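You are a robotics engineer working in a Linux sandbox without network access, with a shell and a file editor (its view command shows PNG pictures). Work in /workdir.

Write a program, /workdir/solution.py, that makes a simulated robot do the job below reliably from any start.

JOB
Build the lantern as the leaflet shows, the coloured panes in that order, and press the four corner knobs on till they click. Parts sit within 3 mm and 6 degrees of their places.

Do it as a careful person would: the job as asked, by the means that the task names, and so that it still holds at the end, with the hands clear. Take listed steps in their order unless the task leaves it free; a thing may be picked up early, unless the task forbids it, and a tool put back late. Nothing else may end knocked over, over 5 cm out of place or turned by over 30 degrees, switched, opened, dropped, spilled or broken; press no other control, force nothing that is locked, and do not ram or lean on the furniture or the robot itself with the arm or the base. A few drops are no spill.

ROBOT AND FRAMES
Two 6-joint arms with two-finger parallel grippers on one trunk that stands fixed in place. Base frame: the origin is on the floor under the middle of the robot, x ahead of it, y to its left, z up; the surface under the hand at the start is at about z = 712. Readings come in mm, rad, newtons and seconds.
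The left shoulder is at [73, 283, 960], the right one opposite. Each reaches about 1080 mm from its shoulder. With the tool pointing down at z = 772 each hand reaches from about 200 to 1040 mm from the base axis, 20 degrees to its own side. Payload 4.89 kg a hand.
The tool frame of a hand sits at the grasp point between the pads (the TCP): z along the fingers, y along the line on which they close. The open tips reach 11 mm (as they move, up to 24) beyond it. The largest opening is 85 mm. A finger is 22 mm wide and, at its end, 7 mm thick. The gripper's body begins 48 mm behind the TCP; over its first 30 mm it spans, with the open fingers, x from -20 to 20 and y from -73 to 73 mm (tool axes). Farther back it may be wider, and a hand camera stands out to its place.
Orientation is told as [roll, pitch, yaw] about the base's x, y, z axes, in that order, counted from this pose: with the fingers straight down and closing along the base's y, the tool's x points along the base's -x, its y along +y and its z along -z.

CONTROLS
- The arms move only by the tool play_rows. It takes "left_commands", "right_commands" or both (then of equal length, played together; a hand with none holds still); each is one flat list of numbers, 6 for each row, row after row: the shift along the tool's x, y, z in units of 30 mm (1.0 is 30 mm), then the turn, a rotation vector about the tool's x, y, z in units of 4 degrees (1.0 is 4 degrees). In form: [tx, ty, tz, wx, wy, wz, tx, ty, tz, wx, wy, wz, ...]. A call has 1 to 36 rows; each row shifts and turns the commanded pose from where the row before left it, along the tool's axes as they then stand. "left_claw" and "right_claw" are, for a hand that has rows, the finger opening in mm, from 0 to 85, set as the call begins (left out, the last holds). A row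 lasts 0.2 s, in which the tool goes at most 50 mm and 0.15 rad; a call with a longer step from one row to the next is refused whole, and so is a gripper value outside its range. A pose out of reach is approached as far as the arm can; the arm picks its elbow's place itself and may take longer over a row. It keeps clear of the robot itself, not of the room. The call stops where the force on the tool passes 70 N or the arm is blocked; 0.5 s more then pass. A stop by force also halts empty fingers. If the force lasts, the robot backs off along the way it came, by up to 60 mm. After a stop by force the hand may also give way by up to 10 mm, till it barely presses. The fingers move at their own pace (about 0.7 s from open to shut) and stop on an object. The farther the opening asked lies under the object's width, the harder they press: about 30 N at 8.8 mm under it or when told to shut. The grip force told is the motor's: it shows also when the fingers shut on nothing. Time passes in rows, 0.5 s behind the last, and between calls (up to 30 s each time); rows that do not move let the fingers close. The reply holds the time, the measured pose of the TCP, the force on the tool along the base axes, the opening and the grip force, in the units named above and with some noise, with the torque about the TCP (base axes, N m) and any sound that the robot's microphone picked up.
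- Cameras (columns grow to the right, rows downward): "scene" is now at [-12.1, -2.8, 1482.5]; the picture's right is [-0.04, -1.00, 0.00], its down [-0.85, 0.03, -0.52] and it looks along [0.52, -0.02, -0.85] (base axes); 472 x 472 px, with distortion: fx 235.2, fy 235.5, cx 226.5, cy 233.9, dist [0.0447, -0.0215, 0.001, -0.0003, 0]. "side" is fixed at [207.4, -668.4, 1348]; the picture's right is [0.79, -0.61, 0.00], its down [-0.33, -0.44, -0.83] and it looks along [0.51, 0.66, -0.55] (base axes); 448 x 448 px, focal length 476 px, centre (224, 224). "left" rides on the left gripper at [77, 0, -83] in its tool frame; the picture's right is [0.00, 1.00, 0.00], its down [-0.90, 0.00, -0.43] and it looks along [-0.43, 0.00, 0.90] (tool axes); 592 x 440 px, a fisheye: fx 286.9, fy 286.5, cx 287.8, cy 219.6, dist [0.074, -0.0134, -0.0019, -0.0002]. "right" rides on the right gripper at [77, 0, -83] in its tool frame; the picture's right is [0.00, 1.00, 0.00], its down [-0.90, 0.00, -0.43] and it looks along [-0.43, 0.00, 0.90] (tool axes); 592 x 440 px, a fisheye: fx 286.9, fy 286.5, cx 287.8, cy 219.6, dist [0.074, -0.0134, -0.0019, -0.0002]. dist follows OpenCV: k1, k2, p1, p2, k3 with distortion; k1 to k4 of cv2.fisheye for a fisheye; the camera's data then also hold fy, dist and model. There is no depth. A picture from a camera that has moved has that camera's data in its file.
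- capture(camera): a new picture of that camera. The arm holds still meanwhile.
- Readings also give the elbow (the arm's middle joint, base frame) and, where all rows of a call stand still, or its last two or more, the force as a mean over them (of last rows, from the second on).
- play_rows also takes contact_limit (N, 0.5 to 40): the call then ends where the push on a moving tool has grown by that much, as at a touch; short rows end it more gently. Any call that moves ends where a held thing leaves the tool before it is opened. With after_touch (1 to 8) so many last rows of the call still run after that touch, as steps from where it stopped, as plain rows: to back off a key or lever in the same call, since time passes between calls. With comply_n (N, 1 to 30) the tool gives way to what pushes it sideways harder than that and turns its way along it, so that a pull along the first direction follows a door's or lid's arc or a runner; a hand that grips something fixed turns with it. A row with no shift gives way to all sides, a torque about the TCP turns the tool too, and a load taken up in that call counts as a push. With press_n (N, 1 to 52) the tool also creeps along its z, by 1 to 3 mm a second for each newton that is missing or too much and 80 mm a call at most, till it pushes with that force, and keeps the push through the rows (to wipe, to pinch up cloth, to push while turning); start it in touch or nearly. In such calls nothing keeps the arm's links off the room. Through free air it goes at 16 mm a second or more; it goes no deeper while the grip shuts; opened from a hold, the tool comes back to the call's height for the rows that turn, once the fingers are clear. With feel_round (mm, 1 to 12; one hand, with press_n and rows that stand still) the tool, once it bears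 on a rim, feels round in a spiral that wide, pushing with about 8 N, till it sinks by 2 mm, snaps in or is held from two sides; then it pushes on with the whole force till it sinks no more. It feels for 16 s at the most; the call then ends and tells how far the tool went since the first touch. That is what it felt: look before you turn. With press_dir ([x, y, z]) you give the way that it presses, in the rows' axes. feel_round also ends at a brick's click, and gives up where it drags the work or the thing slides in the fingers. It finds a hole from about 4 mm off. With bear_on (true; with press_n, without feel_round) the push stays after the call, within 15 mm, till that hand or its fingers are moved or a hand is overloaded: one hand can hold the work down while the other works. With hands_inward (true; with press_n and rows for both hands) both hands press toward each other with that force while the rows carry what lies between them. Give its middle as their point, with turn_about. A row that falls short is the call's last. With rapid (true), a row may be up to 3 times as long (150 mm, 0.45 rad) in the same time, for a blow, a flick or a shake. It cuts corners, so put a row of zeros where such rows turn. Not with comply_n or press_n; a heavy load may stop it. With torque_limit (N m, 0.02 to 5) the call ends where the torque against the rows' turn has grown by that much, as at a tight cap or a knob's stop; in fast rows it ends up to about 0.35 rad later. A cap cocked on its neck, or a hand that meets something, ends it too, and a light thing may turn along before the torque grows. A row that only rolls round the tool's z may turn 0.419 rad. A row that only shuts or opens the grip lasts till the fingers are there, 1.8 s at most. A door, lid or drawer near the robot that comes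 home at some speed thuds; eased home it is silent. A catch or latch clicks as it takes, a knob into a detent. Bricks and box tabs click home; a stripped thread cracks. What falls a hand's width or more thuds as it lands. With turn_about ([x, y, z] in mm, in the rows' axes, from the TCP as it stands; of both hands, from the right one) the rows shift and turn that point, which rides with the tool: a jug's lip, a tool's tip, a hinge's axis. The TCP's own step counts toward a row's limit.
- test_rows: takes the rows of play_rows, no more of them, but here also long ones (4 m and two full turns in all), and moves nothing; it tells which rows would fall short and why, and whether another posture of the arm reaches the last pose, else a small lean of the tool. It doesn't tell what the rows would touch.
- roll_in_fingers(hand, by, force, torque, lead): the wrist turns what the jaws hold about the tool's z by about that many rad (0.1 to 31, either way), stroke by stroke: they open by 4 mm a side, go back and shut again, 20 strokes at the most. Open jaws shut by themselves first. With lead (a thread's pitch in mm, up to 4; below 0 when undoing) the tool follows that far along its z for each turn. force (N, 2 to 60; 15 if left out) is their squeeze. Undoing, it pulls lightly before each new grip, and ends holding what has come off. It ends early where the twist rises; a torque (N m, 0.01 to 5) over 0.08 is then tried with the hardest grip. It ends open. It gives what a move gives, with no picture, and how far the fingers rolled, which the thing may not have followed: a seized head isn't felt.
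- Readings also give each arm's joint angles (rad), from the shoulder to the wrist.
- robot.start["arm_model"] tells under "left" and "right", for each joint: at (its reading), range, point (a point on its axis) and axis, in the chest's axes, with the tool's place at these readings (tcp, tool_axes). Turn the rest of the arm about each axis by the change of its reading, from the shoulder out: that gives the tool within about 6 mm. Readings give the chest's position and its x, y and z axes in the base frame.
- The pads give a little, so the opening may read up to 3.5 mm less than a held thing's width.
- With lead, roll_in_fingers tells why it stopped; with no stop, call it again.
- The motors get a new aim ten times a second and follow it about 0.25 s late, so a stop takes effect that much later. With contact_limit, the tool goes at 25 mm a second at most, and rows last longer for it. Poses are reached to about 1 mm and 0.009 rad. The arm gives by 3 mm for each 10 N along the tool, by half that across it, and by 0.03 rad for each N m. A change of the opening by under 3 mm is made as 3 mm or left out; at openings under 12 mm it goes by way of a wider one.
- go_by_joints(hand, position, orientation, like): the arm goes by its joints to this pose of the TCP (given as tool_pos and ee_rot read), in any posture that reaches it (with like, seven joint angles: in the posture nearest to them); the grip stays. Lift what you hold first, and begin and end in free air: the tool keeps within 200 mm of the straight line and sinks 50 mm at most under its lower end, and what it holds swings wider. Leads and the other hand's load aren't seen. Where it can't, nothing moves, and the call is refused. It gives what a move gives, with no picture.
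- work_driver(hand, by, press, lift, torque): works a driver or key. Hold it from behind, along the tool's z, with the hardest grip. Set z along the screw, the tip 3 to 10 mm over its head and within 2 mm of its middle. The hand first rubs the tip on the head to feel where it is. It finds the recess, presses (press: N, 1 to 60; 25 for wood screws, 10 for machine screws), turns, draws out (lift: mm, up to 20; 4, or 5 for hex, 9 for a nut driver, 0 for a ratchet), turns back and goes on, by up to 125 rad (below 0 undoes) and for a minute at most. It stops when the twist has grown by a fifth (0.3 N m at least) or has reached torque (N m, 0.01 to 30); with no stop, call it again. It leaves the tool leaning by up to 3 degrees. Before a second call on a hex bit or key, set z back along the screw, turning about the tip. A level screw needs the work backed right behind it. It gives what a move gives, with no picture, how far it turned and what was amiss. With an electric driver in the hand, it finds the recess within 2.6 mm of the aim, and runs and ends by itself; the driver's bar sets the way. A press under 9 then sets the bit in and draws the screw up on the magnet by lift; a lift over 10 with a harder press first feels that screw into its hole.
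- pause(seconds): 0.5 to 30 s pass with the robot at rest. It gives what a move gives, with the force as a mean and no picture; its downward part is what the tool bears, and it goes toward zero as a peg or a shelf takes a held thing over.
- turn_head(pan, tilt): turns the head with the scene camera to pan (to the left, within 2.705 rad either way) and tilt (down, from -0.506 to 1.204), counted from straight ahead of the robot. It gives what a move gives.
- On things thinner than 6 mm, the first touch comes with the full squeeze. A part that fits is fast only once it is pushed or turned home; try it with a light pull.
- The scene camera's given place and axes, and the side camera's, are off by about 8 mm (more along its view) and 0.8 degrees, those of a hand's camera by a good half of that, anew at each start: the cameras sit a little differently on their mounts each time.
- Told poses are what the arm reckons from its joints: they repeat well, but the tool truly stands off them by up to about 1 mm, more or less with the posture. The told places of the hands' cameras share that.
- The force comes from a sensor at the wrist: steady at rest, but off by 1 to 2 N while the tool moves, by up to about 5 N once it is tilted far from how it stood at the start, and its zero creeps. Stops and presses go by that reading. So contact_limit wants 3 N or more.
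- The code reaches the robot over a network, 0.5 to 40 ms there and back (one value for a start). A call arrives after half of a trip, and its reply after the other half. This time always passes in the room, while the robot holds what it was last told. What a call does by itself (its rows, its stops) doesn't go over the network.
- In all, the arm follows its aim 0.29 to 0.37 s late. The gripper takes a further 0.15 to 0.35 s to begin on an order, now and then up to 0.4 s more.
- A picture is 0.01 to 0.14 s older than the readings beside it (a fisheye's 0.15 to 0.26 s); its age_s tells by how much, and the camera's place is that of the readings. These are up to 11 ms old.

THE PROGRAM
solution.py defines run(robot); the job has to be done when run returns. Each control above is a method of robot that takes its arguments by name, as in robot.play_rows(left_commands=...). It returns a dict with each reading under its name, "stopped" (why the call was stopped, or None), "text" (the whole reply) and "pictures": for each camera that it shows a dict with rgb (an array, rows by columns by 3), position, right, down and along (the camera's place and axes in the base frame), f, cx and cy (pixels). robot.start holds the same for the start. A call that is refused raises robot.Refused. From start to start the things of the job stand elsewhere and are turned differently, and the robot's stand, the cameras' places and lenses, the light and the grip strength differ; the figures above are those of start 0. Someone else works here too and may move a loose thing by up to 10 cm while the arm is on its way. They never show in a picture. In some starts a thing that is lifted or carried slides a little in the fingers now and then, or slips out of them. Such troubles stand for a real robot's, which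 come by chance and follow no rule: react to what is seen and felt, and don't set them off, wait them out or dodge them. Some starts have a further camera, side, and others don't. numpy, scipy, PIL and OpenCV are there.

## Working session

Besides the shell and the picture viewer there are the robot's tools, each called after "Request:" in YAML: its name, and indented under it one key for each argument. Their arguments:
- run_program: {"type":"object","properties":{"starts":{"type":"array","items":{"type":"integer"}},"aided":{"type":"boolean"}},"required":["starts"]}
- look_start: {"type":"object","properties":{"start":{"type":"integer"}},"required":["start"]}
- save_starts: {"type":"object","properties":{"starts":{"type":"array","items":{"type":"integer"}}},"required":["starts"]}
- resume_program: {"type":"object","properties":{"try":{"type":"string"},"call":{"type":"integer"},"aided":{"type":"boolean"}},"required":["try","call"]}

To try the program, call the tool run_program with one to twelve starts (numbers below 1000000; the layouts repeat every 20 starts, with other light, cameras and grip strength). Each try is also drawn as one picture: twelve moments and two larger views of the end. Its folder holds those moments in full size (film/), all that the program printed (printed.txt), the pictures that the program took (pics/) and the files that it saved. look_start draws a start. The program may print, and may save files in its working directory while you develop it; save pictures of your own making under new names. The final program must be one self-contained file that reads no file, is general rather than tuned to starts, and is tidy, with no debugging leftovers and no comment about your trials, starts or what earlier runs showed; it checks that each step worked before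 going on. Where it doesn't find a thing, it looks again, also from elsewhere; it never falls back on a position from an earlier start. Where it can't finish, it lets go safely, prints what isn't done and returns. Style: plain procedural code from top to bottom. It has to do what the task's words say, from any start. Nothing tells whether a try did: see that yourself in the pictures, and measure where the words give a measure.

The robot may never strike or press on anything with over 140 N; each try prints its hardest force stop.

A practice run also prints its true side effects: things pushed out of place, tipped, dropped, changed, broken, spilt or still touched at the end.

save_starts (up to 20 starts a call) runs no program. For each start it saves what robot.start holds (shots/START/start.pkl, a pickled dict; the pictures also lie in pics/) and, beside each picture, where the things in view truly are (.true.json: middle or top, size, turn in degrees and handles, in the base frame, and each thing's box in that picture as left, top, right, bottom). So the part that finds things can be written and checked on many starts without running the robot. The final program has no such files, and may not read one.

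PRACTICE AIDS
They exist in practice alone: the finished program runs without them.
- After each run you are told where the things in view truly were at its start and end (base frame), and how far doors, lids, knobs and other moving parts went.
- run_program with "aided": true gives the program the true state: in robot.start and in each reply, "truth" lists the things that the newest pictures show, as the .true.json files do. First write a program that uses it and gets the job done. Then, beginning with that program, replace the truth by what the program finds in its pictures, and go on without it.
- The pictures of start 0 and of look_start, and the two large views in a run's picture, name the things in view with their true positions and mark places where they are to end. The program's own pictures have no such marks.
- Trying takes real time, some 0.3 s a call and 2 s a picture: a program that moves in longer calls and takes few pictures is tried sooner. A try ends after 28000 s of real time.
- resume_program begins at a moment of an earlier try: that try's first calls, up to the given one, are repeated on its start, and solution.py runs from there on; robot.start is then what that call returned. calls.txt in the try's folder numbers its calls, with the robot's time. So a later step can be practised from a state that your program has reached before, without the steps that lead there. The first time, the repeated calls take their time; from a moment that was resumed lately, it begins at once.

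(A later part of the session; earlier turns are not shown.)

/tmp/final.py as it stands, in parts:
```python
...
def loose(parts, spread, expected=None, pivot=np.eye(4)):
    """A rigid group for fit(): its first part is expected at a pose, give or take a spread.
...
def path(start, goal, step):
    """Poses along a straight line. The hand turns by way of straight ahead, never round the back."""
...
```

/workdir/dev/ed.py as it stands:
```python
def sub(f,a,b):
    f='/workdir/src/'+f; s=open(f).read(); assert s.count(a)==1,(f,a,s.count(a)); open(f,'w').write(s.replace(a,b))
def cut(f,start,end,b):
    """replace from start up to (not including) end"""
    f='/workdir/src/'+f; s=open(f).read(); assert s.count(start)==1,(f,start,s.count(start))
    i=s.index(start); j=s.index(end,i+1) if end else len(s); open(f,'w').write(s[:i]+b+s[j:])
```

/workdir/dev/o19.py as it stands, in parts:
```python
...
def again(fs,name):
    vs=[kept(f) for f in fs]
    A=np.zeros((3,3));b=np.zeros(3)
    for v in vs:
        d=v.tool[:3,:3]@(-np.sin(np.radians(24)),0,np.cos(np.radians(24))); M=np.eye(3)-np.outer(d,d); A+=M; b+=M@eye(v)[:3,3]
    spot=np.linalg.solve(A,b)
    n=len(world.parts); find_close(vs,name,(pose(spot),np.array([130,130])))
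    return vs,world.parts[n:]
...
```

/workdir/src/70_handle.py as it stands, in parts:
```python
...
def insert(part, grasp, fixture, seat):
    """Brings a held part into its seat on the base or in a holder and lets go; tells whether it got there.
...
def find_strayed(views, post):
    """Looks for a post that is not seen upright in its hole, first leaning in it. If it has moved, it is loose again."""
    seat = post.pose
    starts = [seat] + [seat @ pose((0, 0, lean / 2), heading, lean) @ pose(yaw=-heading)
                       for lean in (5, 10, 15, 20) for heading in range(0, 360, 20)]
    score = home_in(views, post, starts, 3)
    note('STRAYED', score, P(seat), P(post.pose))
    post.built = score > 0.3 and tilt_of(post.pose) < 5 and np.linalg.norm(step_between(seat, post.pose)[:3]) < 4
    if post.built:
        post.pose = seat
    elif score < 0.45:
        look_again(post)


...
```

```bash
cd /workdir && python3 - <<'P'
import sys; sys.path.insert(0,'dev')
from ed import *
sub('70_handle.py','''first leaning in it. If it has moved, it is loose again."""''','''first leaning in it; one that has moved is loose."""''')
P
python3 dev/final.py solution.py | tail -1; cp solution.py dev/final_v3.py; md5sum solution.py; awk '/^# -+ the kit|^# -+ shapes|^# -+ /{print NR": "$0}' solution.py; sed -n 108,575p solution.py
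```

```text
2127 lines; over 120: 0 over 130: 0 max 120
431348407fa6c528fa71f51e08fe884d  solution.py
36: # ---------------------------------------------------------------- poses
110: # ---------------------------------------------------------------- shapes of the parts
342: # ---------------------------------------------------------------- hand cameras
427: # ---------------------------------------------------------------- fitting shapes to edges
576: # ---------------------------------------------------------------- moving the arms
667: # ---------------------------------------------------------------- finding the parts
1065: # ---------------------------------------------------------------- choosing hand, grasp and way
1284: # ---------------------------------------------------------------- getting to know the table
1449: # ---------------------------------------------------------------- measuring
1506: # ---------------------------------------------------------------- taking a part
1598: # ---------------------------------------------------------------- placing a part
1712: # ---------------------------------------------------------------- parts that have fallen or stand badly
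1881: # ---------------------------------------------------------------- building a part in
2018: # ---------------------------------------------------------------- the leaflet's steps


# ---------------------------------------------------------------- shapes of the parts
# A shape has sharp edges, turned surfaces (whose outline depends on the view) and convex solids.

def square(half, z, x=0.0, y=0.0):
    return [(x + a * half, y + b * half, z) for a, b in ((1, 1), (-1, 1), (-1, -1), (1, -1))]


def circle(radius, z, x=0.0, y=0.0, count=24):
    turn = np.arange(count) * 2 * np.pi / count
    return [(x + radius * np.cos(t), y + radius * np.sin(t), z) for t in turn]


def loop(points):
    return list(zip(points, points[1:] + points[:1]))


def block(xs, ys, zs):
    return list(itertools.product(xs, ys, zs))


def block_edges(corners):
    return [(a, b) for a, b in itertools.combinations(corners, 2) if np.sum(np.not_equal(a, b)) == 1]


def turned_solid(profile, inset=0.0):
    return [p for radius, z in profile for p in circle(radius - inset, z, count=12)]


def solid(corners):
    corners = np.array(corners, float)
    return SimpleNamespace(corners=corners, planes=np.unique(ConvexHull(corners).equations.round(5), axis=0))


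def turned_edges(profile, count=32):
    """The facet edges of a turned surface, each with the normals of the two facets that meet at it."""
    closed = [(0, profile[0][1]), *profile, (0, profile[-1][1])]
    rings = np.array([circle(max(radius, 1e-3), z, count=count) for radius, z in closed])
    ahead = np.roll(rings, -1, axis=1)
    normals = unit(np.cross(ahead[1:] - rings[:-1], rings[1:] - ahead[:-1]))
    edges = []
    for i, j in itertools.product(range(1, len(rings) - 1), range(count)):
        edges.append((rings[i, j], ahead[i, j], normals[i - 1, j], normals[i, j]))
        if i < len(rings) - 2:
            edges.append((rings[i, j], rings[i + 1, j], normals[i, j - 1], normals[i, j]))
    return edges


def shape(sharp, solids, turned=(), faceted=()):
    """Samples the edges. One shows where just one of its two facets faces the eye: a sharp one always."""
    anyway = np.array([0.3, 0.5, 0.8])
    edges = [(a, b, anyway, -anyway, 2.0) for a, b in np.array(sharp, float)]
    edges += [(*edge, 0.7) for profile in turned for edge in turned_edges(profile)] + list(faceted)
    samples = []
    for a, b, one, other, spacing in edges:
        length = np.linalg.norm(b - a)
        trim = 1.0 if length > 8 else 0.0
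        count = max(1, round((length - 2 * trim) / spacing))
        for along in trim + (np.arange(count) + 0.5) * (length - 2 * trim) / count:
            samples.append((a + (b - a) * along / length, (b - a) / length, one, other))
    samples = np.array(samples)
    return SimpleNamespace(points=samples[:, 0], tangents=samples[:, 1], facets=samples[:, 2:],
                           sharp=np.all(samples[:, 2] == anyway, axis=1), solids=[solid(s) for s in solids])


BOARD = np.array([140.0, 380.0])    # half its size
CORNER = 47.5                   # mortises, pegs and holes lie this far from the lantern's axis in x and y
CORNERS = [(CORNER, CORNER), (-CORNER, CORNER), (-CORNER, -CORNER), (CORNER, -CORNER)]
BASE_HEIGHT = 16.0
TENON = 11.0
POST_HEIGHT = 92.0
PEG = [(4.5, 92.0), (4.5, 98.5), (2.9, 101.7), (2.9, 107.2), (2.3, 108.0)]
PANE_HEIGHT = 90.0
FRAME_HEIGHT = 9.0
PLUG = 6.0
KNOB = [(8.6, 0.0), (8.6, 6.5), (9.5, 10.5), (7.7, 16.3), (1.8, 20.0)]
LIGHT = [(19.0, 0.0), (19.0, 18.0), (17.8, 19.0)]
FLAME = [(3.2, 19.0), (4.4, 25.0), (1.0, 36.0)]
HANDLE = [(8.0, 23.0), (8.0, 40.0), (10.0, 42.0), (10.0, 44.0), (8.5, 46.0)]


def board_shape():
    """Origin in the middle of the top face."""
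    return shape(loop([(x * BOARD[0], y * BOARD[1], 0) for x, y, _ in square(1, 0)]), [])


def base_shape():
    """Origin in the middle of the top face."""
    body = block((-65, 65), (-65, 65), (-BASE_HEIGHT, 0))
    edges = loop(square(65, 0)) + loop(circle(20.5, 0))
    for x, y in CORNERS:
        edges += 2 * loop(square(5.3, 0, x, y))
    return shape(edges, [body])


def post_shape():
    """Origin on the axis at the shoulder above the tenon; the grooves face -x and -y."""
    section = [(9, 9), (-9, 9), (-9, 2.1), (-4, 2.1), (-4, -2.1), (-9, -2.1), (-9, -9),
               (-2.1, -9), (-2.1, -4), (2.1, -4), (2.1, -9), (9, -9)]
    edges = [((x, y, 0), (x, y, POST_HEIGHT)) for x, y in section if max(abs(x), abs(y)) == 9]
    edges += 2 * (loop([(x, y, POST_HEIGHT) for x, y in section]) + loop([(x, y, 0) for x, y in section]))
    tenon = block((-5, 5), (-5, 5), (-TENON, 0))
    solids = [block((-9, 9), (-9, 9), (0, POST_HEIGHT)), tenon, turned_solid(PEG[:2], 0.2), turned_solid(PEG[2:], 0.2)]
    return shape(edges + block_edges(tenon) + loop(square(5, -TENON)), solids, [PEG])


def pane_shape():
    """Origin in the middle of the lower edge; x runs along that edge."""
    body = block((-42.5, 42.5), (-1.5, 1.5), (0, PANE_HEIGHT))
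    edges = block_edges(body)
    ends = [(a, b) for a, b in edges if a[1] != b[1]]
    return shape(edges + 5 * ends, [body])


def frame_shape():
    """Origin in the middle of the lower face."""
    top = FRAME_HEIGHT
    edges = block_edges(block((-60, 60), (-60, 60), (0, top))) + loop(square(28, top)) + loop(square(28, 0))
    for x, y in CORNERS:
        edges += loop(circle(5, top, x, y))
    bars = [block((-60, 60), (28 * s, 60 * s), (0, top)) for s in (1, -1)]
    bars += [block((28 * s, 60 * s), (-60, 60), (0, top)) for s in (1, -1)]
    return shape(edges, bars)


def knob_shape():
    """Origin in the middle of the foot. The bore counts only where it is seen from well below."""
    bore = [(a, b, (a + b) * (1, 1, 0) + (0, 0, -4), (a + b) * (1, 1, 0) + (0, 0, 4), 0.4)
            for a, b in np.array(loop(circle(3.2, -0.1)))]
    return shape([], [turned_solid(KNOB[:2], 0.2), turned_solid(KNOB[1:], 0.2)], [KNOB], bore)


def light_shape():
    """Origin in the middle of the foot."""
    return shape([], [turned_solid(LIGHT, 0.2), turned_solid(FLAME, 0.2)], [LIGHT, FLAME, FLAME])


def roof_shape():
    """Origin in the middle under the eaves; the plug for the frame's window hangs below."""
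    eaves, ridge = square(33, 2), square(9, 23)
    plug = block((-27.5, 27.5), (-27.5, 27.5), (-PLUG, 0))
    edges = loop(eaves) + list(zip(eaves, ridge)) + loop(ridge) + loop(square(33, 0)) + block_edges(plug)
    solids = [square(33, 0) + eaves + ridge, plug, turned_solid(HANDLE[:2], 0.2), turned_solid(HANDLE[1:], 0.2)]
    return shape(edges, solids, [HANDLE])


def holder_shape(blocks, more_edges=()):
    """The origin is that of the part that rests in the holder."""
    return shape([edge for corners in blocks for edge in block_edges(corners)] + list(more_edges), blocks)


def leaflet_shape():
    """The leaflet on its easel. The origin is that of the base, which stands before it."""
    foot = block((107, 302), (-209, 209), (-22,))
    return shape(loop(foot), [foot + block((262, 302), (-209, 209), (250,))])


def pads_shape():
    """The pale side faces of the wide open finger pads, in the tool frame."""
    faces = [block((11,), (44.3 * side, 49.55 * side), (-26.3, 8.3)) for side in (1, -1)]
    edges = [edge for face in faces for edge in block_edges(face)]
    return shape(edges + 4 * [(a, b) for a, b in edges if a[2] == b[2]], [])


SHAPES = {
    "board": board_shape(), "base": base_shape(), "post": post_shape(), "pane": pane_shape(), "frame": frame_shape(),
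    "knob": knob_shape(), "light": light_shape(), "roof": roof_shape(), "pads": pads_shape(),
    "leaflet": leaflet_shape(),
    "stand": holder_shape([block((-14, 14), (-14, 14), (-12, 0))], 2 * loop(square(5.6, 0))),
    "rack": holder_shape([block((20 * x, 36 * x), (2 * y, 9 * y), (0, 18)) for x, y, _ in square(1, 0)]),
    "rails": holder_shape([block((-62, 62), (26 * y, 34 * y), (-8, -0.5)) for y in (1, -1)]),
    "stops": holder_shape([block((48 * x, 72 * x), (48 * y, 72 * y), (-16, -4)) for x, y, _ in square(1, 0)]),
}
HOLDERS = {"post": "stand", "pane": "rack", "frame": "rails", "base": "stops"}


def surface_points(corners, spacing=6.0):
    corners = np.array(corners, float)
    points = []
    for a, b, c in corners[ConvexHull(corners).simplices]:
        count = int(np.ceil(max(np.linalg.norm([a - b, b - c, c - a], axis=1)) / spacing))
        points += [a + ((b - a) * i + (c - a) * j) / count for i in range(count + 1) for j in range(count + 1 - i)]
    points = np.array(points)
    _, one_per_cell = np.unique(np.floor(points / (0.7 * spacing)), axis=0, return_index=True)
    return points[one_per_cell].tolist() + corners.tolist()


@lru_cache(maxsize=None)
def part_points(kind):
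    return np.array([point for piece in SHAPES[kind].solids for point in surface_points(piece.corners)])


@lru_cache(maxsize=None)
def middle_of(kind):
    return (part_points(kind).min(axis=0) + part_points(kind).max(axis=0)) / 2


@lru_cache(maxsize=None)
def radius_of(kind):
    return np.linalg.norm(part_points(kind) - middle_of(kind), axis=1).max()


def new_part(name, place, hand=None):
    """A part lies at its pose in the base frame, or in the tool frame while a hand holds it."""
    return SimpleNamespace(name=name, kind=name.split()[-1], pose=place, hand=hand,
                           grasp=None, holder=None, built=False, studied=False)


def centre_of(part):
    return pose(carry(part.pose, middle_of(part.kind)))


def has_fallen(part):
    return tilt_of(part.pose) > 30 and part.kind != "frame"


def fingertip(width):
    """How far the tips reach beyond the grasp point at an opening."""
    return np.sqrt(57.15 ** 2 - (min(width, 85) / 2 - 5) ** 2) - 32.1


def gripper_solids(width):
    """Corner points of the pads, links and palm in the tool frame."""
    tip, inner = fingertip(width), width / 2
    pad = block((-11, 11), (inner, inner + 7), (tip,)) + block((-11, 11), (inner, inner + 13), (tip - 7, tip - 37))
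    link = (block((-14, 14), (inner + 2.5, inner + 30), (tip - 44, tip - 54))
            + block((-14, 14), (inner + 2.5, inner + 14), (tip - 36,))
            + block((-20, 20), (inner + 6, inner + 24), (tip - 48,))
            + block((-20, 20), (6, 64 + width / 9), (-62, -82)))
    fingers = [np.array(piece) * (1, side, 1) for piece in (pad, link) for side in (1, -1)]
    return fingers + [np.array(block((-20, 20), (-40, 40), (-54, -90)))]


# ---------------------------------------------------------------- hand cameras

def camera_pose(picture):
    u, _, v = np.linalg.svd(np.array([picture["right"], picture["down"], picture["along"]]).T)
    matrix = pose(picture["position"])
    matrix[:3, :3] = u @ v
    return matrix


def make_view(hand, picture):
    return SimpleNamespace(
        hand=hand, rgb=picture["rgb"], image=picture["rgb"].astype(np.float32), flow=None, hues=None, tints={},
        tool=camera_pose(picture) @ inverse(world.told_mount[hand]),
        focal=np.array([picture["f"], picture["fy"]]), centre=np.array([picture["cx"], picture["cy"]]),
        dist=picture["dist"], fingers=[solid(s) for s in gripper_solids(width_of(hand))])


def look(hand):
    return make_view(hand, world.robot.capture(camera=hand)["pictures"][hand])


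def eye(view):
    return view.tool @ world.mount[view.hand]


def project(view, points):
    """Pixels of points given in the base frame."""
    local = carry(inverse(eye(view)), points)
    across = np.hypot(local[..., 0], local[..., 1]) + 1e-9
    angle = np.minimum(np.arctan2(across, local[..., 2]), 1.4)
    radius = angle * np.polyval([*view.dist[::-1], 1.0], angle * angle)
    return view.centre + view.focal * local[..., :2] * (radius / across)[..., None]


def in_picture(view, pixels, border=6):
    size = np.array(view.rgb.shape[1::-1])
    inside = np.all((pixels > border) & (pixels < size - 1 - border), axis=-1)
    return inside & (np.linalg.norm(pixels - view.centre, axis=-1) < 1.1 * view.focal[0] - border)


def sample(image, pixels, method=cv2.INTER_LINEAR):
    """Values of an image at a two-dimensional array of pixels."""
    return cv2.remap(image, pixels.astype(np.float32), None, method, borderMode=cv2.BORDER_REPLICATE)


def hidden(points, origin, solids, place, margin):
    """Which points the solids, grown by a margin, hide from an origin."""
    back = inverse(place)
    origin = carry(back, origin)
    rays = carry(back, points) - origin
    covered = np.zeros(len(points), bool)
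    for piece in solids:
        outside = piece.planes[:, :3] @ origin + piece.planes[:, 3] - margin
        rate = rays @ piece.planes[:, :3].T
        rate[np.abs(rate) < 1e-9] = 1e-9
        reach = -outside / rate
        enter = np.where(rate < 0, reach, 0).max(axis=1)
        leave = np.where(rate > 0, reach, 1).min(axis=1)
        covered |= enter < np.minimum(leave, 1)
    return covered


def place_in(view, part):
    return view.tool @ part.pose if part.hand else part.pose


def in_sight(view, points, part=None, others=()):
    """Which points are in the picture and not behind the fingers, the part itself or other parts."""
    origin = eye(view)[:3, 3]
    seen = in_picture(view, project(view, points))
    if part is None or part.kind != "pads":
        seen &= ~hidden(points, origin, view.fingers, view.tool, 0.8)
    if part is not None:
        seen &= ~hidden(points, origin, SHAPES[part.kind].solids, place_in(view, part), -0.05)
    rays = unit(points - origin)
    for other in others:
        if other is not part and other.hand in (None, view.hand):
            place = place_in(view, other)
            towards = carry(place, middle_of(other.kind)) - origin
            if np.any(towards @ towards - (rays @ towards) ** 2 < (radius_of(other.kind) + 2) ** 2):
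                margin = -0.3 if part is not None and part.built and other.built else 1.0
                seen[seen] = ~hidden(points[seen], origin, SHAPES[other.kind].solids, place, margin)
    return seen


# ---------------------------------------------------------------- fitting shapes to edges

def outline(view, part, others):
    """Visible edge points of a part in its own frame, with their normals in the picture."""
    model, place = SHAPES[part.kind], place_in(view, part)
    origin = carry(inverse(place), eye(view)[:3, 3])
    shows = np.einsum("nfk,nk->nf", model.facets, origin - model.points).prod(axis=1) < 0
    points, tangents = model.points[shows], model.tangents[shows]
    seen = in_sight(view, carry(place, points), part, others)
    points, tangents = points[seen], tangents[seen]
    along = unit(project(view, carry(place, points + 0.1 * tangents)) - project(view, carry(place, points)))
    return points, along[:, ::-1] * (1, -1)


def nearest_edges(view, pixels, normals, span):
    """Offset along the normal to the best edge within a span of pixels, and that edge's contrast."""
    steps = np.arange(-span - 1.5, span + 1.6, 0.5)
    line = pixels[:, None] + steps[None, :, None] * normals[:, None]
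    aside = normals[:, None, ::-1] * (1, -1)
    profile = sum(sample(view.image, line + k * aside, cv2.INTER_CUBIC) for k in (-1, 0, 1)) / 3
    slope = np.linalg.norm(profile[:, 4:] + profile[:, 3:-1] - profile[:, 1:-3] - profile[:, :-4], axis=2) / 3
    before, here, after = slope[:, :-2], slope[:, 1:-1], slope[:, 2:]
    offsets = steps[3:-3] + 0.25 * (before - after) / np.minimum(before - 2 * here + after, -1e-6)
    merit = np.sqrt(here) * ((here >= before) & (here > after)) * np.exp(-(steps[3:-3] / span) ** 2)
    best = np.arange(len(pixels)), merit.argmax(axis=1)
    found = merit[best] > 0
    return np.where(found, offsets[best], 0), np.where(found, here[best], 0)


def crowded(pixels, normals):
    """Which edge points have a parallel edge so close that the two blur into one."""
    pairs = cKDTree(pixels).query_pairs(3.0, output_type="ndarray")
    a, b = pairs.T
    gap = np.abs(np.sum((pixels[a] - pixels[b]) * normals[a], axis=1))
    close = (np.abs(np.sum(normals[a] * normals[b], axis=1)) > 0.95) & (gap > 0.9) & (gap < 2.6)
    return np.isin(np.arange(len(pixels)), pairs[close])


def edge_equations(view, part, others, span):
    """The part's edge points, how their offsets in the picture change as they move, the offsets and weights."""
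    points, normals = outline(view, part, others)
    spots = carry(place_in(view, part), points)
    if len(spots) == 0:
        return spots, spots, np.zeros(0), np.zeros(0)
    pixels = project(view, spots)
    offsets, contrast = nearest_edges(view, pixels, normals, span)
    pulls = np.stack([np.sum((project(view, spots + 0.01 * axis) - pixels) * normals, axis=1) / 0.01
                      for axis in np.eye(3)], 1)
    weights = contrast ** 2 / (contrast ** 2 + 36) / (1 + (offsets / (0.25 * span)) ** 2) ** 2
    return spots, pulls, offsets, weights * np.where(crowded(pixels, normals), 0.15, 1.0)


def levers(frame, spots, pulls):
    local = pulls @ frame[:3, :3]
    return np.c_[local, np.cross(carry(inverse(frame), spots), local)]


def loose(parts, spread, expected=None, pivot=np.eye(4)):
    """A rigid group for fit(): its first part is expected at a pose, give or take a spread.

    The spread is in mm and degrees along the axes of the pivot, a frame that rides on that part.
    """
    expected = parts[0].pose if expected is None else expected
    spread = np.r_[spread[:3], np.radians(spread[3:])]
    return SimpleNamespace(parts=parts, expected=expected @ pivot, pivot=pivot, spread=spread)


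def move_together(parts, new_pose):
    change = new_pose @ inverse(parts[0].pose)
    for part in parts:
        part.pose = change @ part.pose


def fit(views, groups, others=(), spans=(5, 4, 3, 2, 2, 2), mount_too=False):
    """Moves groups of parts, and the camera on its mount if asked, until their edges lie on the pictures'."""
    hand = views[0].hand
    spreads = [group.spread for group in groups] + [MOUNT_SPREAD] * mount_too
    stiffness = np.concatenate(spreads) ** -2.0
    for span in spans:
        strain = [step_between(group.parts[0].pose @ group.pivot, group.expected) for group in groups]
        strain += [step_between(world.mount[hand], world.told_mount[hand])] * mount_too
        matrix, vector = np.diag(stiffness), stiffness * np.concatenate(strain)
        for view, (i, group) in itertools.product(views, enumerate(groups)):
            for part in group.parts:
                spots, pulls, offsets, weights = edge_equations(view, part, others, span)
                rows = np.zeros((len(spots), len(stiffness)))
                rows[:, 6 * i:6 * i + 6] = levers(place_in(view, group.parts[0]) @ group.pivot, spots, pulls)
                if mount_too:
                    rows[:, -6:] = -levers(eye(view), spots, pulls)
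                matrix += rows.T @ (rows * weights[:, None])
                vector += rows.T @ (offsets * weights)
        steps = np.linalg.solve(matrix, vector).reshape(-1, 6)
        for group, step in zip(groups, steps):
            move_together(group.parts, group.parts[0].pose @ group.pivot @ small_move(step) @ inverse(group.pivot))
        if mount_too:
            world.mount[hand] = world.mount[hand] @ small_move(steps[-1])


def edge_flow(view):
    """Per pixel the doubled angle of the colour gradient, as a vector that saturates with contrast."""
    if view.flow is None:
        smooth = cv2.GaussianBlur(view.image, (0, 0), 0.8)
        gx, gy = (cv2.Sobel(smooth, cv2.CV_32F, *order) / 8 for order in ((1, 0), (0, 1)))
        xx, xy, yy = (gx * gx).sum(2), (gx * gy).sum(2), (gy * gy).sum(2)
        view.flow = np.dstack([xx - yy, 2 * xy]) / (xx + yy + 36)[..., None]
    return view.flow


def edge_scores(views, part, moves, others=()):
    """How well the part's edges meet the pictures' (up to 1) after each of some moves in its own frame."""
    total, count = np.zeros(len(moves)), 0
    for view in views:
        points, normals = outline(view, part, others)
        points, normals = points[::len(points) // 250 + 1], normals[::len(points) // 250 + 1]
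        if len(points):
            spots = carry_each(place_in(view, part) @ np.array(moves), points)
            doubled = np.c_[normals[:, 0] ** 2 - normals[:, 1] ** 2, 2 * normals[:, 0] * normals[:, 1]]
            total += np.sum(sample(edge_flow(view), project(view, spots)) * doubled, axis=(1, 2))
            count += len(points)
    return total / max(count, 20)


def match(views, part, others=()):
    return edge_scores(views, part, [np.eye(4)], others)[0]


def spread_of(reach, step):
    return step * np.arange(-round(reach / step), round(reach / step) + 1)


def shifts(xs=(0,), ys=(0,), zs=(0,)):
    moves = np.tile(np.eye(4), (len(xs) * len(ys) * len(zs), 1, 1))
    moves[:, :3, 3] = block(xs, ys, zs)
    return moves


def best_pose(views, part, starts, moves, others=(), by_colour=0.0):
    """Puts the part at the start pose and move that suit the pictures best; returns the score."""
    results = []
    for start in starts:
        part.pose = start
        scores = edge_scores(views, part, moves, others)
        if by_colour:
            scores += by_colour * tint_shares(views, part, moves, others)
        results.append((scores.max(), start @ moves[scores.argmax()]))
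    score, part.pose = max(results, key=lambda result: result[0])
    return score
```

Request:
run_program:
  starts: [120,121,122,123,124,125,126,127,128,129]
  aided: false

```text
start 120: the program ran to its end; ended at 1273 s after 725 calls; force stops 0; side effects: none; picture: runs/049_start120/film.png
truly, at the start (base frame, mm): grooved lantern post middle [775.0, 280.0, 778.0], turned -90.0 degrees; grooved lantern post middle [775.0, 210.0, 778.0], turned -90.0 degrees; grooved lantern post middle [700.0, 280.0, 778.0], turned 0.0 degrees; grooved lantern post middle [700.0, 210.0, 778.0], turned 0.0 degrees; red resin pane middle [779.0, -355.0, 763.0], turned -90.0 degrees; yellow resin pane middle [709.0, -220.0, 763.0], turned -90.0 degrees; green resin pane middle [779.0, -220.0, 763.0], turned -90.0 degrees; blue resin pane middle [709.0, -355.0, 763.0], turned -90.0 degrees; battery tea light middle [519.0, -17.0, 735.0], turned -168.0 degrees; lantern top frame middle [590.0, -220.0, 730.0], turned -90.0 degrees; copper lantern roof middle [627.0, -359.0, 744.0], turned -115.0 degrees; corner knob middle [707.0, 165.0, 728.0], turned 160.0 degrees; corner knob middle [570.0, 167.0, 728.0], turned -77.0 degrees; corner knob middle [817.0, 213.0, 722.0], turned -170.0 degrees; corner knob middle [565.0, 264.0, 728.0], turned -115.0 degrees; lantern project board middle [665.0, -50.0, 724.0], turned -90.0 degrees
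truly, at the end (base frame, mm): grooved lantern post middle [658.0, -97.0, 782.0], turned 180.0 degrees; grooved lantern post middle [752.0, -97.0, 782.0], turned -90.0 degrees; grooved lantern post middle [752.0, -3.0, 782.0], turned 0.0 degrees; grooved lantern post middle [658.0, -3.0, 782.0], turned 91.0 degrees; red resin pane middle [658.0, -51.0, 779.0], turned 90.0 degrees; yellow resin pane middle [705.0, -98.0, 779.0], turned -180.0 degrees; green resin pane middle [753.0, -50.0, 779.0], turned -90.0 degrees; blue resin pane middle [706.0, -2.0, 779.0], turned -180.0 degrees; battery tea light middle [705.0, -51.0, 747.0], turned -168.0 degrees; lantern top frame middle [705.0, -50.0, 831.0], turned 0.0 degrees; copper lantern roof middle [706.0, -50.0, 854.0], turned -90.0 degrees; corner knob middle [658.0, -97.0, 845.0], turned 132.0 degrees; corner knob middle [658.0, -3.0, 845.0], turned -89.0 degrees; corner knob middle [752.0, -3.0, 845.0], turned 159.0 degrees; corner knob middle [753.0, -97.0, 845.0], turned -145.0 degrees
truly, parts that move: left desk unit top drawer slides from 0 (shut) to 313 (open) mm: 0 at the start, 0 to 0 on the way, 0 at the end; middle desk unit top drawer slides from 0 (shut) to 313 (open) mm: 0 at the start, 0 to 0 on the way, 0 at the end
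The lantern is built.

start 121: the program ran to its end; ended at 772 s after 452 calls; force stops 0; side effects: none; picture: runs/049_start121/film.png
truly, at the start (base frame, mm): grooved lantern post middle [825.0, 280.0, 778.0], turned -90.0 degrees; grooved lantern post middle [825.0, 210.0, 778.0], turned -90.0 degrees; grooved lantern post middle [750.0, 280.0, 778.0], turned 0.0 degrees; grooved lantern post middle [750.0, 210.0, 778.0], turned 0.0 degrees; red resin pane middle [829.0, -355.0, 763.0], turned -90.0 degrees; yellow resin pane middle [759.0, -220.0, 763.0], turned -90.0 degrees; green resin pane middle [829.0, -220.0, 763.0], turned -90.0 degrees; blue resin pane middle [759.0, -355.0, 763.0], turned -90.0 degrees; battery tea light middle [674.0, 60.0, 736.0], turned 113.0 degrees; lantern top frame middle [640.0, -220.0, 730.0], turned -90.0 degrees; copper lantern roof middle [561.0, -432.0, 742.0], turned 109.0 degrees; corner knob middle [688.0, 345.0, 722.0], turned 148.0 degrees; corner knob middle [654.0, 8.0, 728.0], turned 59.0 degrees; corner knob middle [706.0, 158.0, 728.0], turned 29.0 degrees; corner knob middle [590.0, -21.0, 728.0], turned -2.0 degrees; lantern project board middle [715.0, -50.0, 724.0], turned -90.0 degrees
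truly, at the end (base frame, mm): grooved lantern post middle [803.0, -97.0, 782.0], turned -90.0 degrees; grooved lantern post middle [709.0, -97.0, 782.0], turned -180.0 degrees; grooved lantern post middle [802.0, -2.0, 782.0], turned 1.0 degrees; grooved lantern post middle [708.0, -3.0, 782.0], turned 92.0 degrees; red resin pane middle [709.0, -51.0, 779.0], turned -90.0 degrees; yellow resin pane middle [755.0, -97.0, 779.0], turned -180.0 degrees; green resin pane middle [803.0, -50.0, 779.0], turned -90.0 degrees; blue resin pane middle [755.0, -2.0, 779.0], turned -180.0 degrees; battery tea light middle [755.0, -50.0, 747.0], turned 34.0 degrees; lantern top frame middle [755.0, -50.0, 831.0], turned -180.0 degrees; copper lantern roof middle [756.0, -49.0, 854.0], turned 90.0 degrees; corner knob middle [802.0, -2.0, 845.0], turned -170.0 degrees; corner knob middle [709.0, -97.0, 845.0], turned 29.0 degrees; corner knob middle [708.0, -3.0, 845.0], turned 16.0 degrees; corner knob middle [803.0, -97.0, 845.0], turned -16.0 degrees; left desk unit top drawer middle [534.0, 533.0, 603.0], slid to 0.0 (shut 0.0, open 313.0)
truly, parts that move: left desk unit top drawer slides from 0 (shut) to 313 (open) mm: 0 at the start, 0 to 0 on the way, 0 at the end; middle desk unit top drawer slides from 0 (shut) to 313 (open) mm: 0 at the start, 0 to 0 on the way, 0 at the end
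The lantern is built.

start 122: the program ran to its end; ended at 763 s after 462 calls; force stops 0; side effects: none; picture: runs/049_start122/film.png
truly, at the start (base frame, mm): grooved lantern post middle [775.0, 180.0, 778.0], turned -90.0 degrees; grooved lantern post middle [775.0, 110.0, 778.0], turned -90.0 degrees; grooved lantern post middle [700.0, 180.0, 778.0], turned 0.0 degrees; grooved lantern post middle [700.0, 110.0, 778.0], turned 0.0 degrees; red resin pane middle [779.0, -455.0, 763.0], turned -90.0 degrees; yellow resin pane middle [709.0, -320.0, 763.0], turned -90.0 degrees; green resin pane middle [779.0, -320.0, 763.0], turned -90.0 degrees; blue resin pane middle [709.0, -455.0, 763.0], turned -90.0 degrees; battery tea light middle [600.0, 208.0, 736.0], turned 41.0 degrees; lantern top frame middle [590.0, -320.0, 730.0], turned -90.0 degrees; copper lantern roof middle [569.0, -471.0, 744.0], turned -172.0 degrees; corner knob middle [657.0, 15.0, 728.0], turned 179.0 degrees; corner knob middle [533.0, 206.0, 728.0], turned -37.0 degrees; corner knob middle [700.0, -22.0, 728.0], turned 68.0 degrees; corner knob middle [628.0, 105.0, 728.0], turned 46.0 degrees; lantern base middle [705.0, -150.0, 726.0], turned -90.0 degrees
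truly, at the end (base frame, mm): grooved lantern post middle [658.0, -197.0, 782.0], turned -180.0 degrees; grooved lantern post middle [658.0, -103.0, 782.0], turned 90.0 degrees; grooved lantern post middle [752.0, -103.0, 782.0], turned 0.0 degrees; grooved lantern post middle [752.0, -197.0, 782.0], turned -90.0 degrees; red resin pane middle [658.0, -151.0, 779.0], turned 90.0 degrees; yellow resin pane middle [704.0, -197.0, 779.0], turned -180.0 degrees; green resin pane middle [752.0, -151.0, 779.0], turned -90.0 degrees; blue resin pane middle [704.0, -103.0, 779.0], turned 0.0 degrees; battery tea light middle [705.0, -149.0, 747.0], turned 1.0 degrees; lantern top frame middle [705.0, -150.0, 831.0], turned -180.0 degrees; copper lantern roof middle [704.0, -150.0, 854.0], turned -180.0 degrees; corner knob middle [752.0, -197.0, 845.0], turned 163.0 degrees; corner knob middle [658.0, -197.0, 845.0], turned -85.0 degrees; corner knob middle [658.0, -103.0, 845.0], turned 111.0 degrees; corner knob middle [752.0, -103.0, 845.0], turned 30.0 degrees
truly, parts that move: left desk unit top drawer slides from 0 (shut) to 313 (open) mm: 0 at the start, 0 to 0 on the way, 0 at the end; middle desk unit top drawer slides from 0 (shut) to 313 (open) mm: 0 at the start, 0 to 0 on the way, 0 at the end
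The lantern is built.

start 123: the program ran to its end; ended at 797 s after 490 calls; force stops 0; side effects: none; picture: runs/049_start123/film.png
truly, at the start (base frame, mm): grooved lantern post middle [825.0, 130.0, 778.0], turned -90.0 degrees; grooved lantern post middle [825.0, 60.0, 778.0], turned -90.0 degrees; grooved lantern post middle [750.0, 130.0, 778.0], turned 0.0 degrees; grooved lantern post middle [750.0, 60.0, 778.0], turned 0.0 degrees; red resin pane middle [829.0, -505.0, 763.0], turned -90.0 degrees; yellow resin pane middle [759.0, -370.0, 763.0], turned -90.0 degrees; green resin pane middle [829.0, -370.0, 763.0], turned -90.0 degrees; blue resin pane middle [759.0, -505.0, 763.0], turned -90.0 degrees; battery tea light middle [662.0, -91.0, 736.0], turned 157.0 degrees; lantern top frame middle [640.0, -370.0, 730.0], turned -90.0 degrees; copper lantern roof middle [611.0, -493.0, 744.0], turned -56.0 degrees; corner knob middle [869.0, 156.0, 722.0], turned 13.0 degrees; corner knob middle [563.0, -40.0, 722.0], turned -178.0 degrees; corner knob middle [564.0, 17.0, 722.0], turned 40.0 degrees; corner knob middle [543.0, -128.0, 722.0], turned -117.0 degrees; felt pen middle [1063.0, 86.0, 1010.0], turned -100.0 degrees
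truly, at the end (base frame, mm): grooved lantern post middle [707.0, -154.0, 782.0], turned 89.0 degrees; grooved lantern post middle [802.0, -247.0, 782.0], turned -90.0 degrees; grooved lantern post middle [802.0, -153.0, 782.0], turned 0.0 degrees; grooved lantern post middle [708.0, -248.0, 782.0], turned -180.0 degrees; red resin pane middle [708.0, -201.0, 779.0], turned 91.0 degrees; yellow resin pane middle [755.0, -248.0, 779.0], turned -180.0 degrees; green resin pane middle [802.0, -200.0, 779.0], turned -90.0 degrees; blue resin pane middle [754.0, -154.0, 779.0], turned 0.0 degrees; battery tea light middle [754.0, -201.0, 747.0], turned 159.0 degrees; lantern top frame middle [754.0, -200.0, 831.0], turned -180.0 degrees; copper lantern roof middle [754.0, -201.0, 854.0], turned 0.0 degrees; corner knob middle [707.0, -154.0, 845.0], turned -33.0 degrees; corner knob middle [802.0, -247.0, 845.0], turned -180.0 degrees; corner knob middle [708.0, -248.0, 845.0], turned 52.0 degrees; corner knob middle [802.0, -153.0, 845.0], turned -134.0 degrees; left desk unit top drawer middle [534.0, 383.0, 603.0], slid to 0.0 (shut 0.0, open 313.0)
truly, parts that move: left desk unit top drawer slides from 0 (shut) to 313 (open) mm: 0 at the start, 0 to 0 on the way, 0 at the end; middle desk unit top drawer slides from 0 (shut) to 313 (open) mm: 0 at the start, 0 to 0 on the way, 0 at the end
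The lantern is built.

start 124: the program ran to its end; ended at 2836 s after 862 calls; force stops 0; side effects: none; picture: runs/049_start124/film.png
truly, at the start (base frame, mm): grooved lantern post middle [675.0, 280.0, 778.0], turned -90.0 degrees; grooved lantern post middle [675.0, 210.0, 778.0], turned -90.0 degrees; grooved lantern post middle [600.0, 280.0, 778.0], turned 0.0 degrees; grooved lantern post middle [600.0, 210.0, 778.0], turned 0.0 degrees; red resin pane middle [679.0, -355.0, 763.0], turned -90.0 degrees; yellow resin pane middle [609.0, -220.0, 763.0], turned -90.0 degrees; green resin pane middle [679.0, -220.0, 763.0], turned -90.0 degrees; blue resin pane middle [609.0, -355.0, 763.0], turned -90.0 degrees; battery tea light middle [437.0, 12.0, 736.0], turned 96.0 degrees; lantern top frame middle [490.0, -220.0, 730.0], turned -90.0 degrees; copper lantern roof middle [443.0, -100.0, 744.0], turned 93.0 degrees; corner knob middle [413.0, 327.0, 722.0], turned 60.0 degrees; corner knob middle [597.0, 325.0, 728.0], turned 45.0 degrees; corner knob middle [718.0, 219.0, 722.0], turned 96.0 degrees; corner knob middle [549.0, 203.0, 728.0], turned 112.0 degrees; lantern base middle [605.0, -50.0, 726.0], turned -90.0 degrees
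truly, at the end (base frame, mm): grooved lantern post middle [652.0, -96.0, 782.0], turned -90.0 degrees; grooved lantern post middle [675.0, 210.0, 778.0], turned -90.0 degrees; grooved lantern post middle [652.0, -2.0, 782.0], turned 0.0 degrees; grooved lantern post middle [399.0, 264.0, 724.0], turned 41.0 degrees; red resin pane middle [679.0, -355.0, 763.0], turned -90.0 degrees; yellow resin pane middle [609.0, -220.0, 763.0], turned -90.0 degrees; green resin pane middle [679.0, -220.0, 763.0], turned -90.0 degrees; blue resin pane middle [609.0, -355.0, 763.0], turned -90.0 degrees; battery tea light middle [437.0, 12.0, 736.0], turned 96.0 degrees; lantern top frame middle [490.0, -220.0, 730.0], turned -90.0 degrees; copper lantern roof middle [443.0, -100.0, 744.0], turned 93.0 degrees; corner knob middle [413.0, 327.0, 722.0], turned 60.0 degrees; corner knob middle [597.0, 325.0, 728.0], turned 45.0 degrees; corner knob middle [718.0, 219.0, 722.0], turned 96.0 degrees; corner knob middle [549.0, 203.0, 728.0], turned 112.0 degrees
Stopped: a post would not go into its place
Not built in: 1 x frame, 1 x blue pane, 1 x green pane, 1 x yellow pane, 1 x red pane, 2 x post, 1 x roof, 1 x light, 4 x knob

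start 125: the program ran to its end; ended at 788 s after 448 calls; force stops 0; side effects: none; picture: runs/049_start125/film.png
truly, at the start (base frame, mm): grooved lantern post middle [775.0, 130.0, 778.0], turned -90.0 degrees; grooved lantern post middle [775.0, 60.0, 778.0], turned -90.0 degrees; grooved lantern post middle [700.0, 130.0, 778.0], turned 0.0 degrees; grooved lantern post middle [700.0, 60.0, 778.0], turned 0.0 degrees; red resin pane middle [779.0, -505.0, 763.0], turned -90.0 degrees; yellow resin pane middle [709.0, -370.0, 763.0], turned -90.0 degrees; green resin pane middle [779.0, -370.0, 763.0], turned -90.0 degrees; blue resin pane middle [709.0, -505.0, 763.0], turned -90.0 degrees; battery tea light middle [614.0, -45.0, 736.0], turned 59.0 degrees; lantern top frame middle [590.0, -370.0, 730.0], turned -90.0 degrees; copper lantern roof middle [510.0, -220.0, 742.0], turned 33.0 degrees; corner knob middle [658.0, 167.0, 728.0], turned 70.0 degrees; corner knob middle [511.0, 129.0, 722.0], turned -44.0 degrees; corner knob middle [615.0, -174.0, 728.0], turned -77.0 degrees; corner knob middle [743.0, -57.0, 728.0], turned 38.0 degrees; lantern base middle [705.0, -200.0, 726.0], turned -90.0 degrees
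truly, at the end (base frame, mm): grooved lantern post middle [657.0, -154.0, 782.0], turned 89.0 degrees; grooved lantern post middle [752.0, -248.0, 782.0], turned -90.0 degrees; grooved lantern post middle [657.0, -248.0, 782.0], turned -180.0 degrees; grooved lantern post middle [751.0, -153.0, 782.0], turned 0.0 degrees; red resin pane middle [657.0, -201.0, 779.0], turned 90.0 degrees; yellow resin pane middle [704.0, -248.0, 779.0], turned -180.0 degrees; green resin pane middle [751.0, -201.0, 779.0], turned -90.0 degrees; blue resin pane middle [704.0, -153.0, 779.0], turned 0.0 degrees; battery tea light middle [704.0, -201.0, 747.0], turned 27.0 degrees; lantern top frame middle [705.0, -201.0, 830.0], turned -180.0 degrees; copper lantern roof middle [706.0, -200.0, 854.0], turned 0.0 degrees; corner knob middle [657.0, -154.0, 845.0], turned 55.0 degrees; corner knob middle [751.0, -153.0, 845.0], turned -74.0 degrees; corner knob middle [752.0, -248.0, 845.0], turned -78.0 degrees; corner knob middle [657.0, -248.0, 845.0], turned 25.0 degrees; left desk unit top drawer middle [484.0, 383.0, 603.0], slid to 0.0 (shut 0.0, open 313.0)
truly, parts that move: left desk unit top drawer slides from 0 (shut) to 313 (open) mm: 0 at the start, 0 to 0 on the way, 0 at the end; middle desk unit top drawer slides from 0 (shut) to 313 (open) mm: 0 at the start, 0 to 0 on the way, 0 at the end
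The lantern is built.

start 126: the program ran to its end; ended at 914 s after 514 calls; force stops 0; side effects: none; picture: runs/049_start126/film.png
truly, at the start (base frame, mm): grooved lantern post middle [675.0, 280.0, 778.0], turned -90.0 degrees; grooved lantern post middle [675.0, 210.0, 778.0], turned -90.0 degrees; grooved lantern post middle [600.0, 280.0, 778.0], turned 0.0 degrees; grooved lantern post middle [600.0, 210.0, 778.0], turned 0.0 degrees; red resin pane middle [679.0, -355.0, 763.0], turned -90.0 degrees; yellow resin pane middle [609.0, -220.0, 763.0], turned -90.0 degrees; green resin pane middle [679.0, -220.0, 763.0], turned -90.0 degrees; blue resin pane middle [609.0, -355.0, 763.0], turned -90.0 degrees; battery tea light middle [465.0, 53.0, 736.0], turned -89.0 degrees; lantern top frame middle [490.0, -220.0, 730.0], turned -90.0 degrees; copper lantern roof middle [451.0, -369.0, 744.0], turned 28.0 degrees; corner knob middle [607.0, 60.0, 728.0], turned 26.0 degrees; corner knob middle [563.0, 170.0, 728.0], turned -50.0 degrees; corner knob middle [506.0, 138.0, 728.0], turned 140.0 degrees; corner knob middle [482.0, -103.0, 728.0], turned 145.0 degrees; lantern base middle [605.0, -50.0, 726.0], turned -90.0 degrees
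truly, at the end (base frame, mm): grooved lantern post middle [652.0, -97.0, 782.0], turned -90.0 degrees; grooved lantern post middle [558.0, -97.0, 782.0], turned 180.0 degrees; grooved lantern post middle [653.0, -3.0, 782.0], turned 1.0 degrees; grooved lantern post middle [558.0, -3.0, 782.0], turned 90.0 degrees; red resin pane middle [558.0, -51.0, 779.0], turned -91.0 degrees; yellow resin pane middle [605.0, -98.0, 779.0], turned 0.0 degrees; green resin pane middle [652.0, -51.0, 779.0], turned -90.0 degrees; blue resin pane middle [605.0, -3.0, 779.0], turned 179.0 degrees; battery tea light middle [605.0, -50.0, 747.0], turned -167.0 degrees; lantern top frame middle [605.0, -50.0, 830.0], turned 0.0 degrees; copper lantern roof middle [605.0, -49.0, 854.0], turned 90.0 degrees; corner knob middle [652.0, -97.0, 845.0], turned -3.0 degrees; corner knob middle [558.0, -97.0, 845.0], turned -64.0 degrees; corner knob middle [653.0, -3.0, 845.0], turned 139.0 degrees; corner knob middle [558.0, -3.0, 845.0], turned 145.0 degrees
The lantern is built.

start 127: the program ran to its end; ended at 810 s after 499 calls; force stops 0; side effects: none; picture: runs/049_start127/film.png
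truly, at the start (base frame, mm): grooved lantern post middle [725.0, 230.0, 778.0], turned -90.0 degrees; grooved lantern post middle [725.0, 160.0, 778.0], turned -90.0 degrees; grooved lantern post middle [650.0, 230.0, 778.0], turned 0.0 degrees; grooved lantern post middle [650.0, 160.0, 778.0], turned 0.0 degrees; red resin pane middle [729.0, -405.0, 763.0], turned -90.0 degrees; yellow resin pane middle [659.0, -270.0, 763.0], turned -90.0 degrees; green resin pane middle [729.0, -270.0, 763.0], turned -90.0 degrees; blue resin pane middle [659.0, -405.0, 763.0], turned -90.0 degrees; battery tea light middle [648.0, 288.0, 734.0], turned 128.0 degrees; lantern top frame middle [540.0, -270.0, 730.0], turned -90.0 degrees; copper lantern roof middle [585.0, -456.0, 744.0], turned -83.0 degrees; corner knob middle [720.0, 111.0, 728.0], turned 151.0 degrees; corner knob middle [578.0, 190.0, 728.0], turned 161.0 degrees; corner knob middle [684.0, 227.0, 728.0], turned 98.0 degrees; corner knob middle [723.0, 274.0, 728.0], turned 159.0 degrees; lantern project board middle [615.0, -100.0, 724.0], turned -90.0 degrees
truly, at the end (base frame, mm): grooved lantern post middle [608.0, -147.0, 782.0], turned 179.0 degrees; grooved lantern post middle [702.0, -147.0, 782.0], turned -92.0 degrees; grooved lantern post middle [702.0, -53.0, 782.0], turned 0.0 degrees; grooved lantern post middle [608.0, -53.0, 782.0], turned 90.0 degrees; red resin pane middle [609.0, -101.0, 779.0], turned -90.0 degrees; yellow resin pane middle [655.0, -147.0, 779.0], turned -180.0 degrees; green resin pane middle [703.0, -100.0, 779.0], turned -90.0 degrees; blue resin pane middle [655.0, -53.0, 779.0], turned -180.0 degrees; battery tea light middle [655.0, -100.0, 747.0],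 turned -141.0 degrees; lantern top frame middle [655.0, -100.0, 830.0], turned 180.0 degrees; copper lantern roof middle [656.0, -100.0, 854.0], turned -90.0 degrees; corner knob middle [702.0, -53.0, 845.0], turned 136.0 degrees; corner knob middle [702.0, -147.0, 845.0], turned 148.0 degrees; corner knob middle [608.0, -53.0, 845.0], turned 53.0 degrees; corner knob middle [608.0, -147.0, 845.0], turned -169.0 degrees
truly, parts that move: left desk unit top drawer slides from 0 (shut) to 313 (open) mm: 0 at the start, 0 to 0 on the way, 0 at the end; middle desk unit top drawer slides from 0 (shut) to 313 (open) mm: 0 at the start, 0 to 0 on the way, 0 at the end
The lantern is built.

start 128: the program ran to its end; ended at 788 s after 448 calls; force stops 0; side effects: none; picture: runs/049_start128/film.png
truly, at the start (base frame, mm): grooved lantern post middle [825.0, 180.0, 778.0], turned -90.0 degrees; grooved lantern post middle [825.0, 110.0, 778.0], turned -90.0 degrees; grooved lantern post middle [750.0, 180.0, 778.0], turned 0.0 degrees; grooved lantern post middle [750.0, 110.0, 778.0], turned 0.0 degrees; red resin pane middle [829.0, -455.0, 763.0], turned -90.0 degrees; yellow resin pane middle [759.0, -320.0, 763.0], turned -90.0 degrees; green resin pane middle [829.0, -320.0, 763.0], turned -90.0 degrees; blue resin pane middle [759.0, -455.0, 763.0], turned -90.0 degrees; battery tea light middle [692.0, 47.0, 736.0], turned 135.0 degrees; lantern top frame middle [640.0, -320.0, 730.0], turned -90.0 degrees; copper lantern roof middle [593.0, -201.0, 744.0], turned -94.0 degrees; corner knob middle [563.0, 147.0, 722.0], turned -27.0 degrees; corner knob middle [645.0, -111.0, 728.0], turned -107.0 degrees; corner knob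 middle [730.0, -49.0, 728.0], turned 66.0 degrees; corner knob middle [643.0, -17.0, 728.0], turned -103.0 degrees; lantern project board middle [715.0, -150.0, 724.0], turned -90.0 degrees
truly, at the end (base frame, mm): grooved lantern post middle [708.0, -197.0, 783.0], turned 178.0 degrees; grooved lantern post middle [708.0, -103.0, 782.0], turned 93.0 degrees; grooved lantern post middle [802.0, -103.0, 783.0], turned 0.0 degrees; grooved lantern post middle [802.0, -197.0, 782.0], turned -90.0 degrees; red resin pane middle [709.0, -150.0, 779.0], turned 90.0 degrees; yellow resin pane middle [755.0, -198.0, 779.0], turned 180.0 degrees; green resin pane middle [803.0, -151.0, 779.0], turned -90.0 degrees; blue resin pane middle [755.0, -102.0, 779.0], turned 0.0 degrees; battery tea light middle [754.0, -151.0, 747.0], turned 90.0 degrees; lantern top frame middle [755.0, -150.0, 831.0], turned 180.0 degrees; copper lantern roof middle [756.0, -149.0, 854.0], turned -90.0 degrees; corner knob middle [803.0, -103.0, 845.0], turned -13.0 degrees; corner knob middle [802.0, -197.0, 845.0], turned -121.0 degrees; corner knob middle [708.0, -197.0, 845.0], turned 95.0 degrees; corner knob middle [708.0, -103.0, 845.0], turned -101.0 degrees; left desk unit top drawer middle [533.0, 433.0, 603.0], slid to 0.0 (shut 0.0, open 313.0)
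truly, parts that move: left desk unit top drawer slides from 0 (shut) to 313 (open) mm: 0 at the start, 0 to 0 on the way, 0 at the end; middle desk unit top drawer slides from 0 (shut) to 313 (open) mm: 0 at the start, 0 to 0 on the way, 0 at the end
The lantern is built.

start 129: the program ran to its end; ended at 913 s after 529 calls; force stops 0; side effects: none; picture: runs/049_start129/film.png
truly, at the start (base frame, mm): grooved lantern post middle [825.0, 230.0, 778.0], turned -90.0 degrees; grooved lantern post middle [825.0, 160.0, 778.0], turned -90.0 degrees; grooved lantern post middle [750.0, 230.0, 778.0], turned 0.0 degrees; grooved lantern post middle [750.0, 160.0, 778.0], turned 0.0 degrees; red resin pane middle [829.0, -405.0, 763.0], turned -90.0 degrees; yellow resin pane middle [759.0, -270.0, 763.0], turned -90.0 degrees; green resin pane middle [829.0, -270.0, 763.0], turned -90.0 degrees; blue resin pane middle [759.0, -405.0, 763.0], turned -90.0 degrees; battery tea light middle [715.0, 274.0, 736.0], turned -173.0 degrees; lantern top frame middle [640.0, -270.0, 730.0], turned -90.0 degrees; copper lantern roof middle [685.0, -390.0, 744.0], turned -7.0 degrees; corner knob middle [869.0, 221.0, 722.0], turned 13.0 degrees; corner knob middle [564.0, -115.0, 722.0], turned 35.0 degrees; corner knob middle [640.0, 195.0, 728.0], turned -36.0 degrees; corner knob middle [745.0, -199.0, 728.0], turned 83.0 degrees; lantern base middle [755.0, -100.0, 726.0], turned -90.0 degrees
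truly, at the end (base frame, mm): grooved lantern post middle [708.0, -147.0, 782.0], turned -180.0 degrees; grooved lantern post middle [707.0, -53.0, 782.0], turned 90.0 degrees; grooved lantern post middle [802.0, -147.0, 782.0], turned -91.0 degrees; grooved lantern post middle [802.0, -53.0, 782.0], turned 0.0 degrees; red resin pane middle [707.0, -100.0, 779.0], turned -90.0 degrees; yellow resin pane middle [754.0, -147.0, 779.0], turned 180.0 degrees; green resin pane middle [802.0, -101.0, 779.0], turned -90.0 degrees; blue resin pane middle [755.0, -53.0, 779.0], turned -180.0 degrees; battery tea light middle [755.0, -100.0, 747.0], turned -159.0 degrees; lantern top frame middle [754.0, -100.0, 830.0], turned -180.0 degrees; copper lantern roof middle [754.0, -100.0, 854.0], turned 1.0 degrees; corner knob middle [707.0, -53.0, 845.0], turned -16.0 degrees; corner knob middle [708.0, -147.0, 845.0], turned 64.0 degrees; corner knob middle [802.0, -147.0, 845.0], turned -64.0 degrees; corner knob middle [802.0, -53.0, 845.0], turned 22.0 degrees; left desk unit top drawer middle [533.0, 483.0, 603.0], slid to 0.0 (shut 0.0, open 313.0)
truly, parts that move: left desk unit top drawer slides from 0 (shut) to 313 (open) mm: 0 at the start, 0 to 0 on the way, 0 at the end; middle desk unit top drawer slides from 0 (shut) to 313 (open) mm: 0 at the start, 0 to 0 on the way, 0 at the end
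The lantern is built.
```

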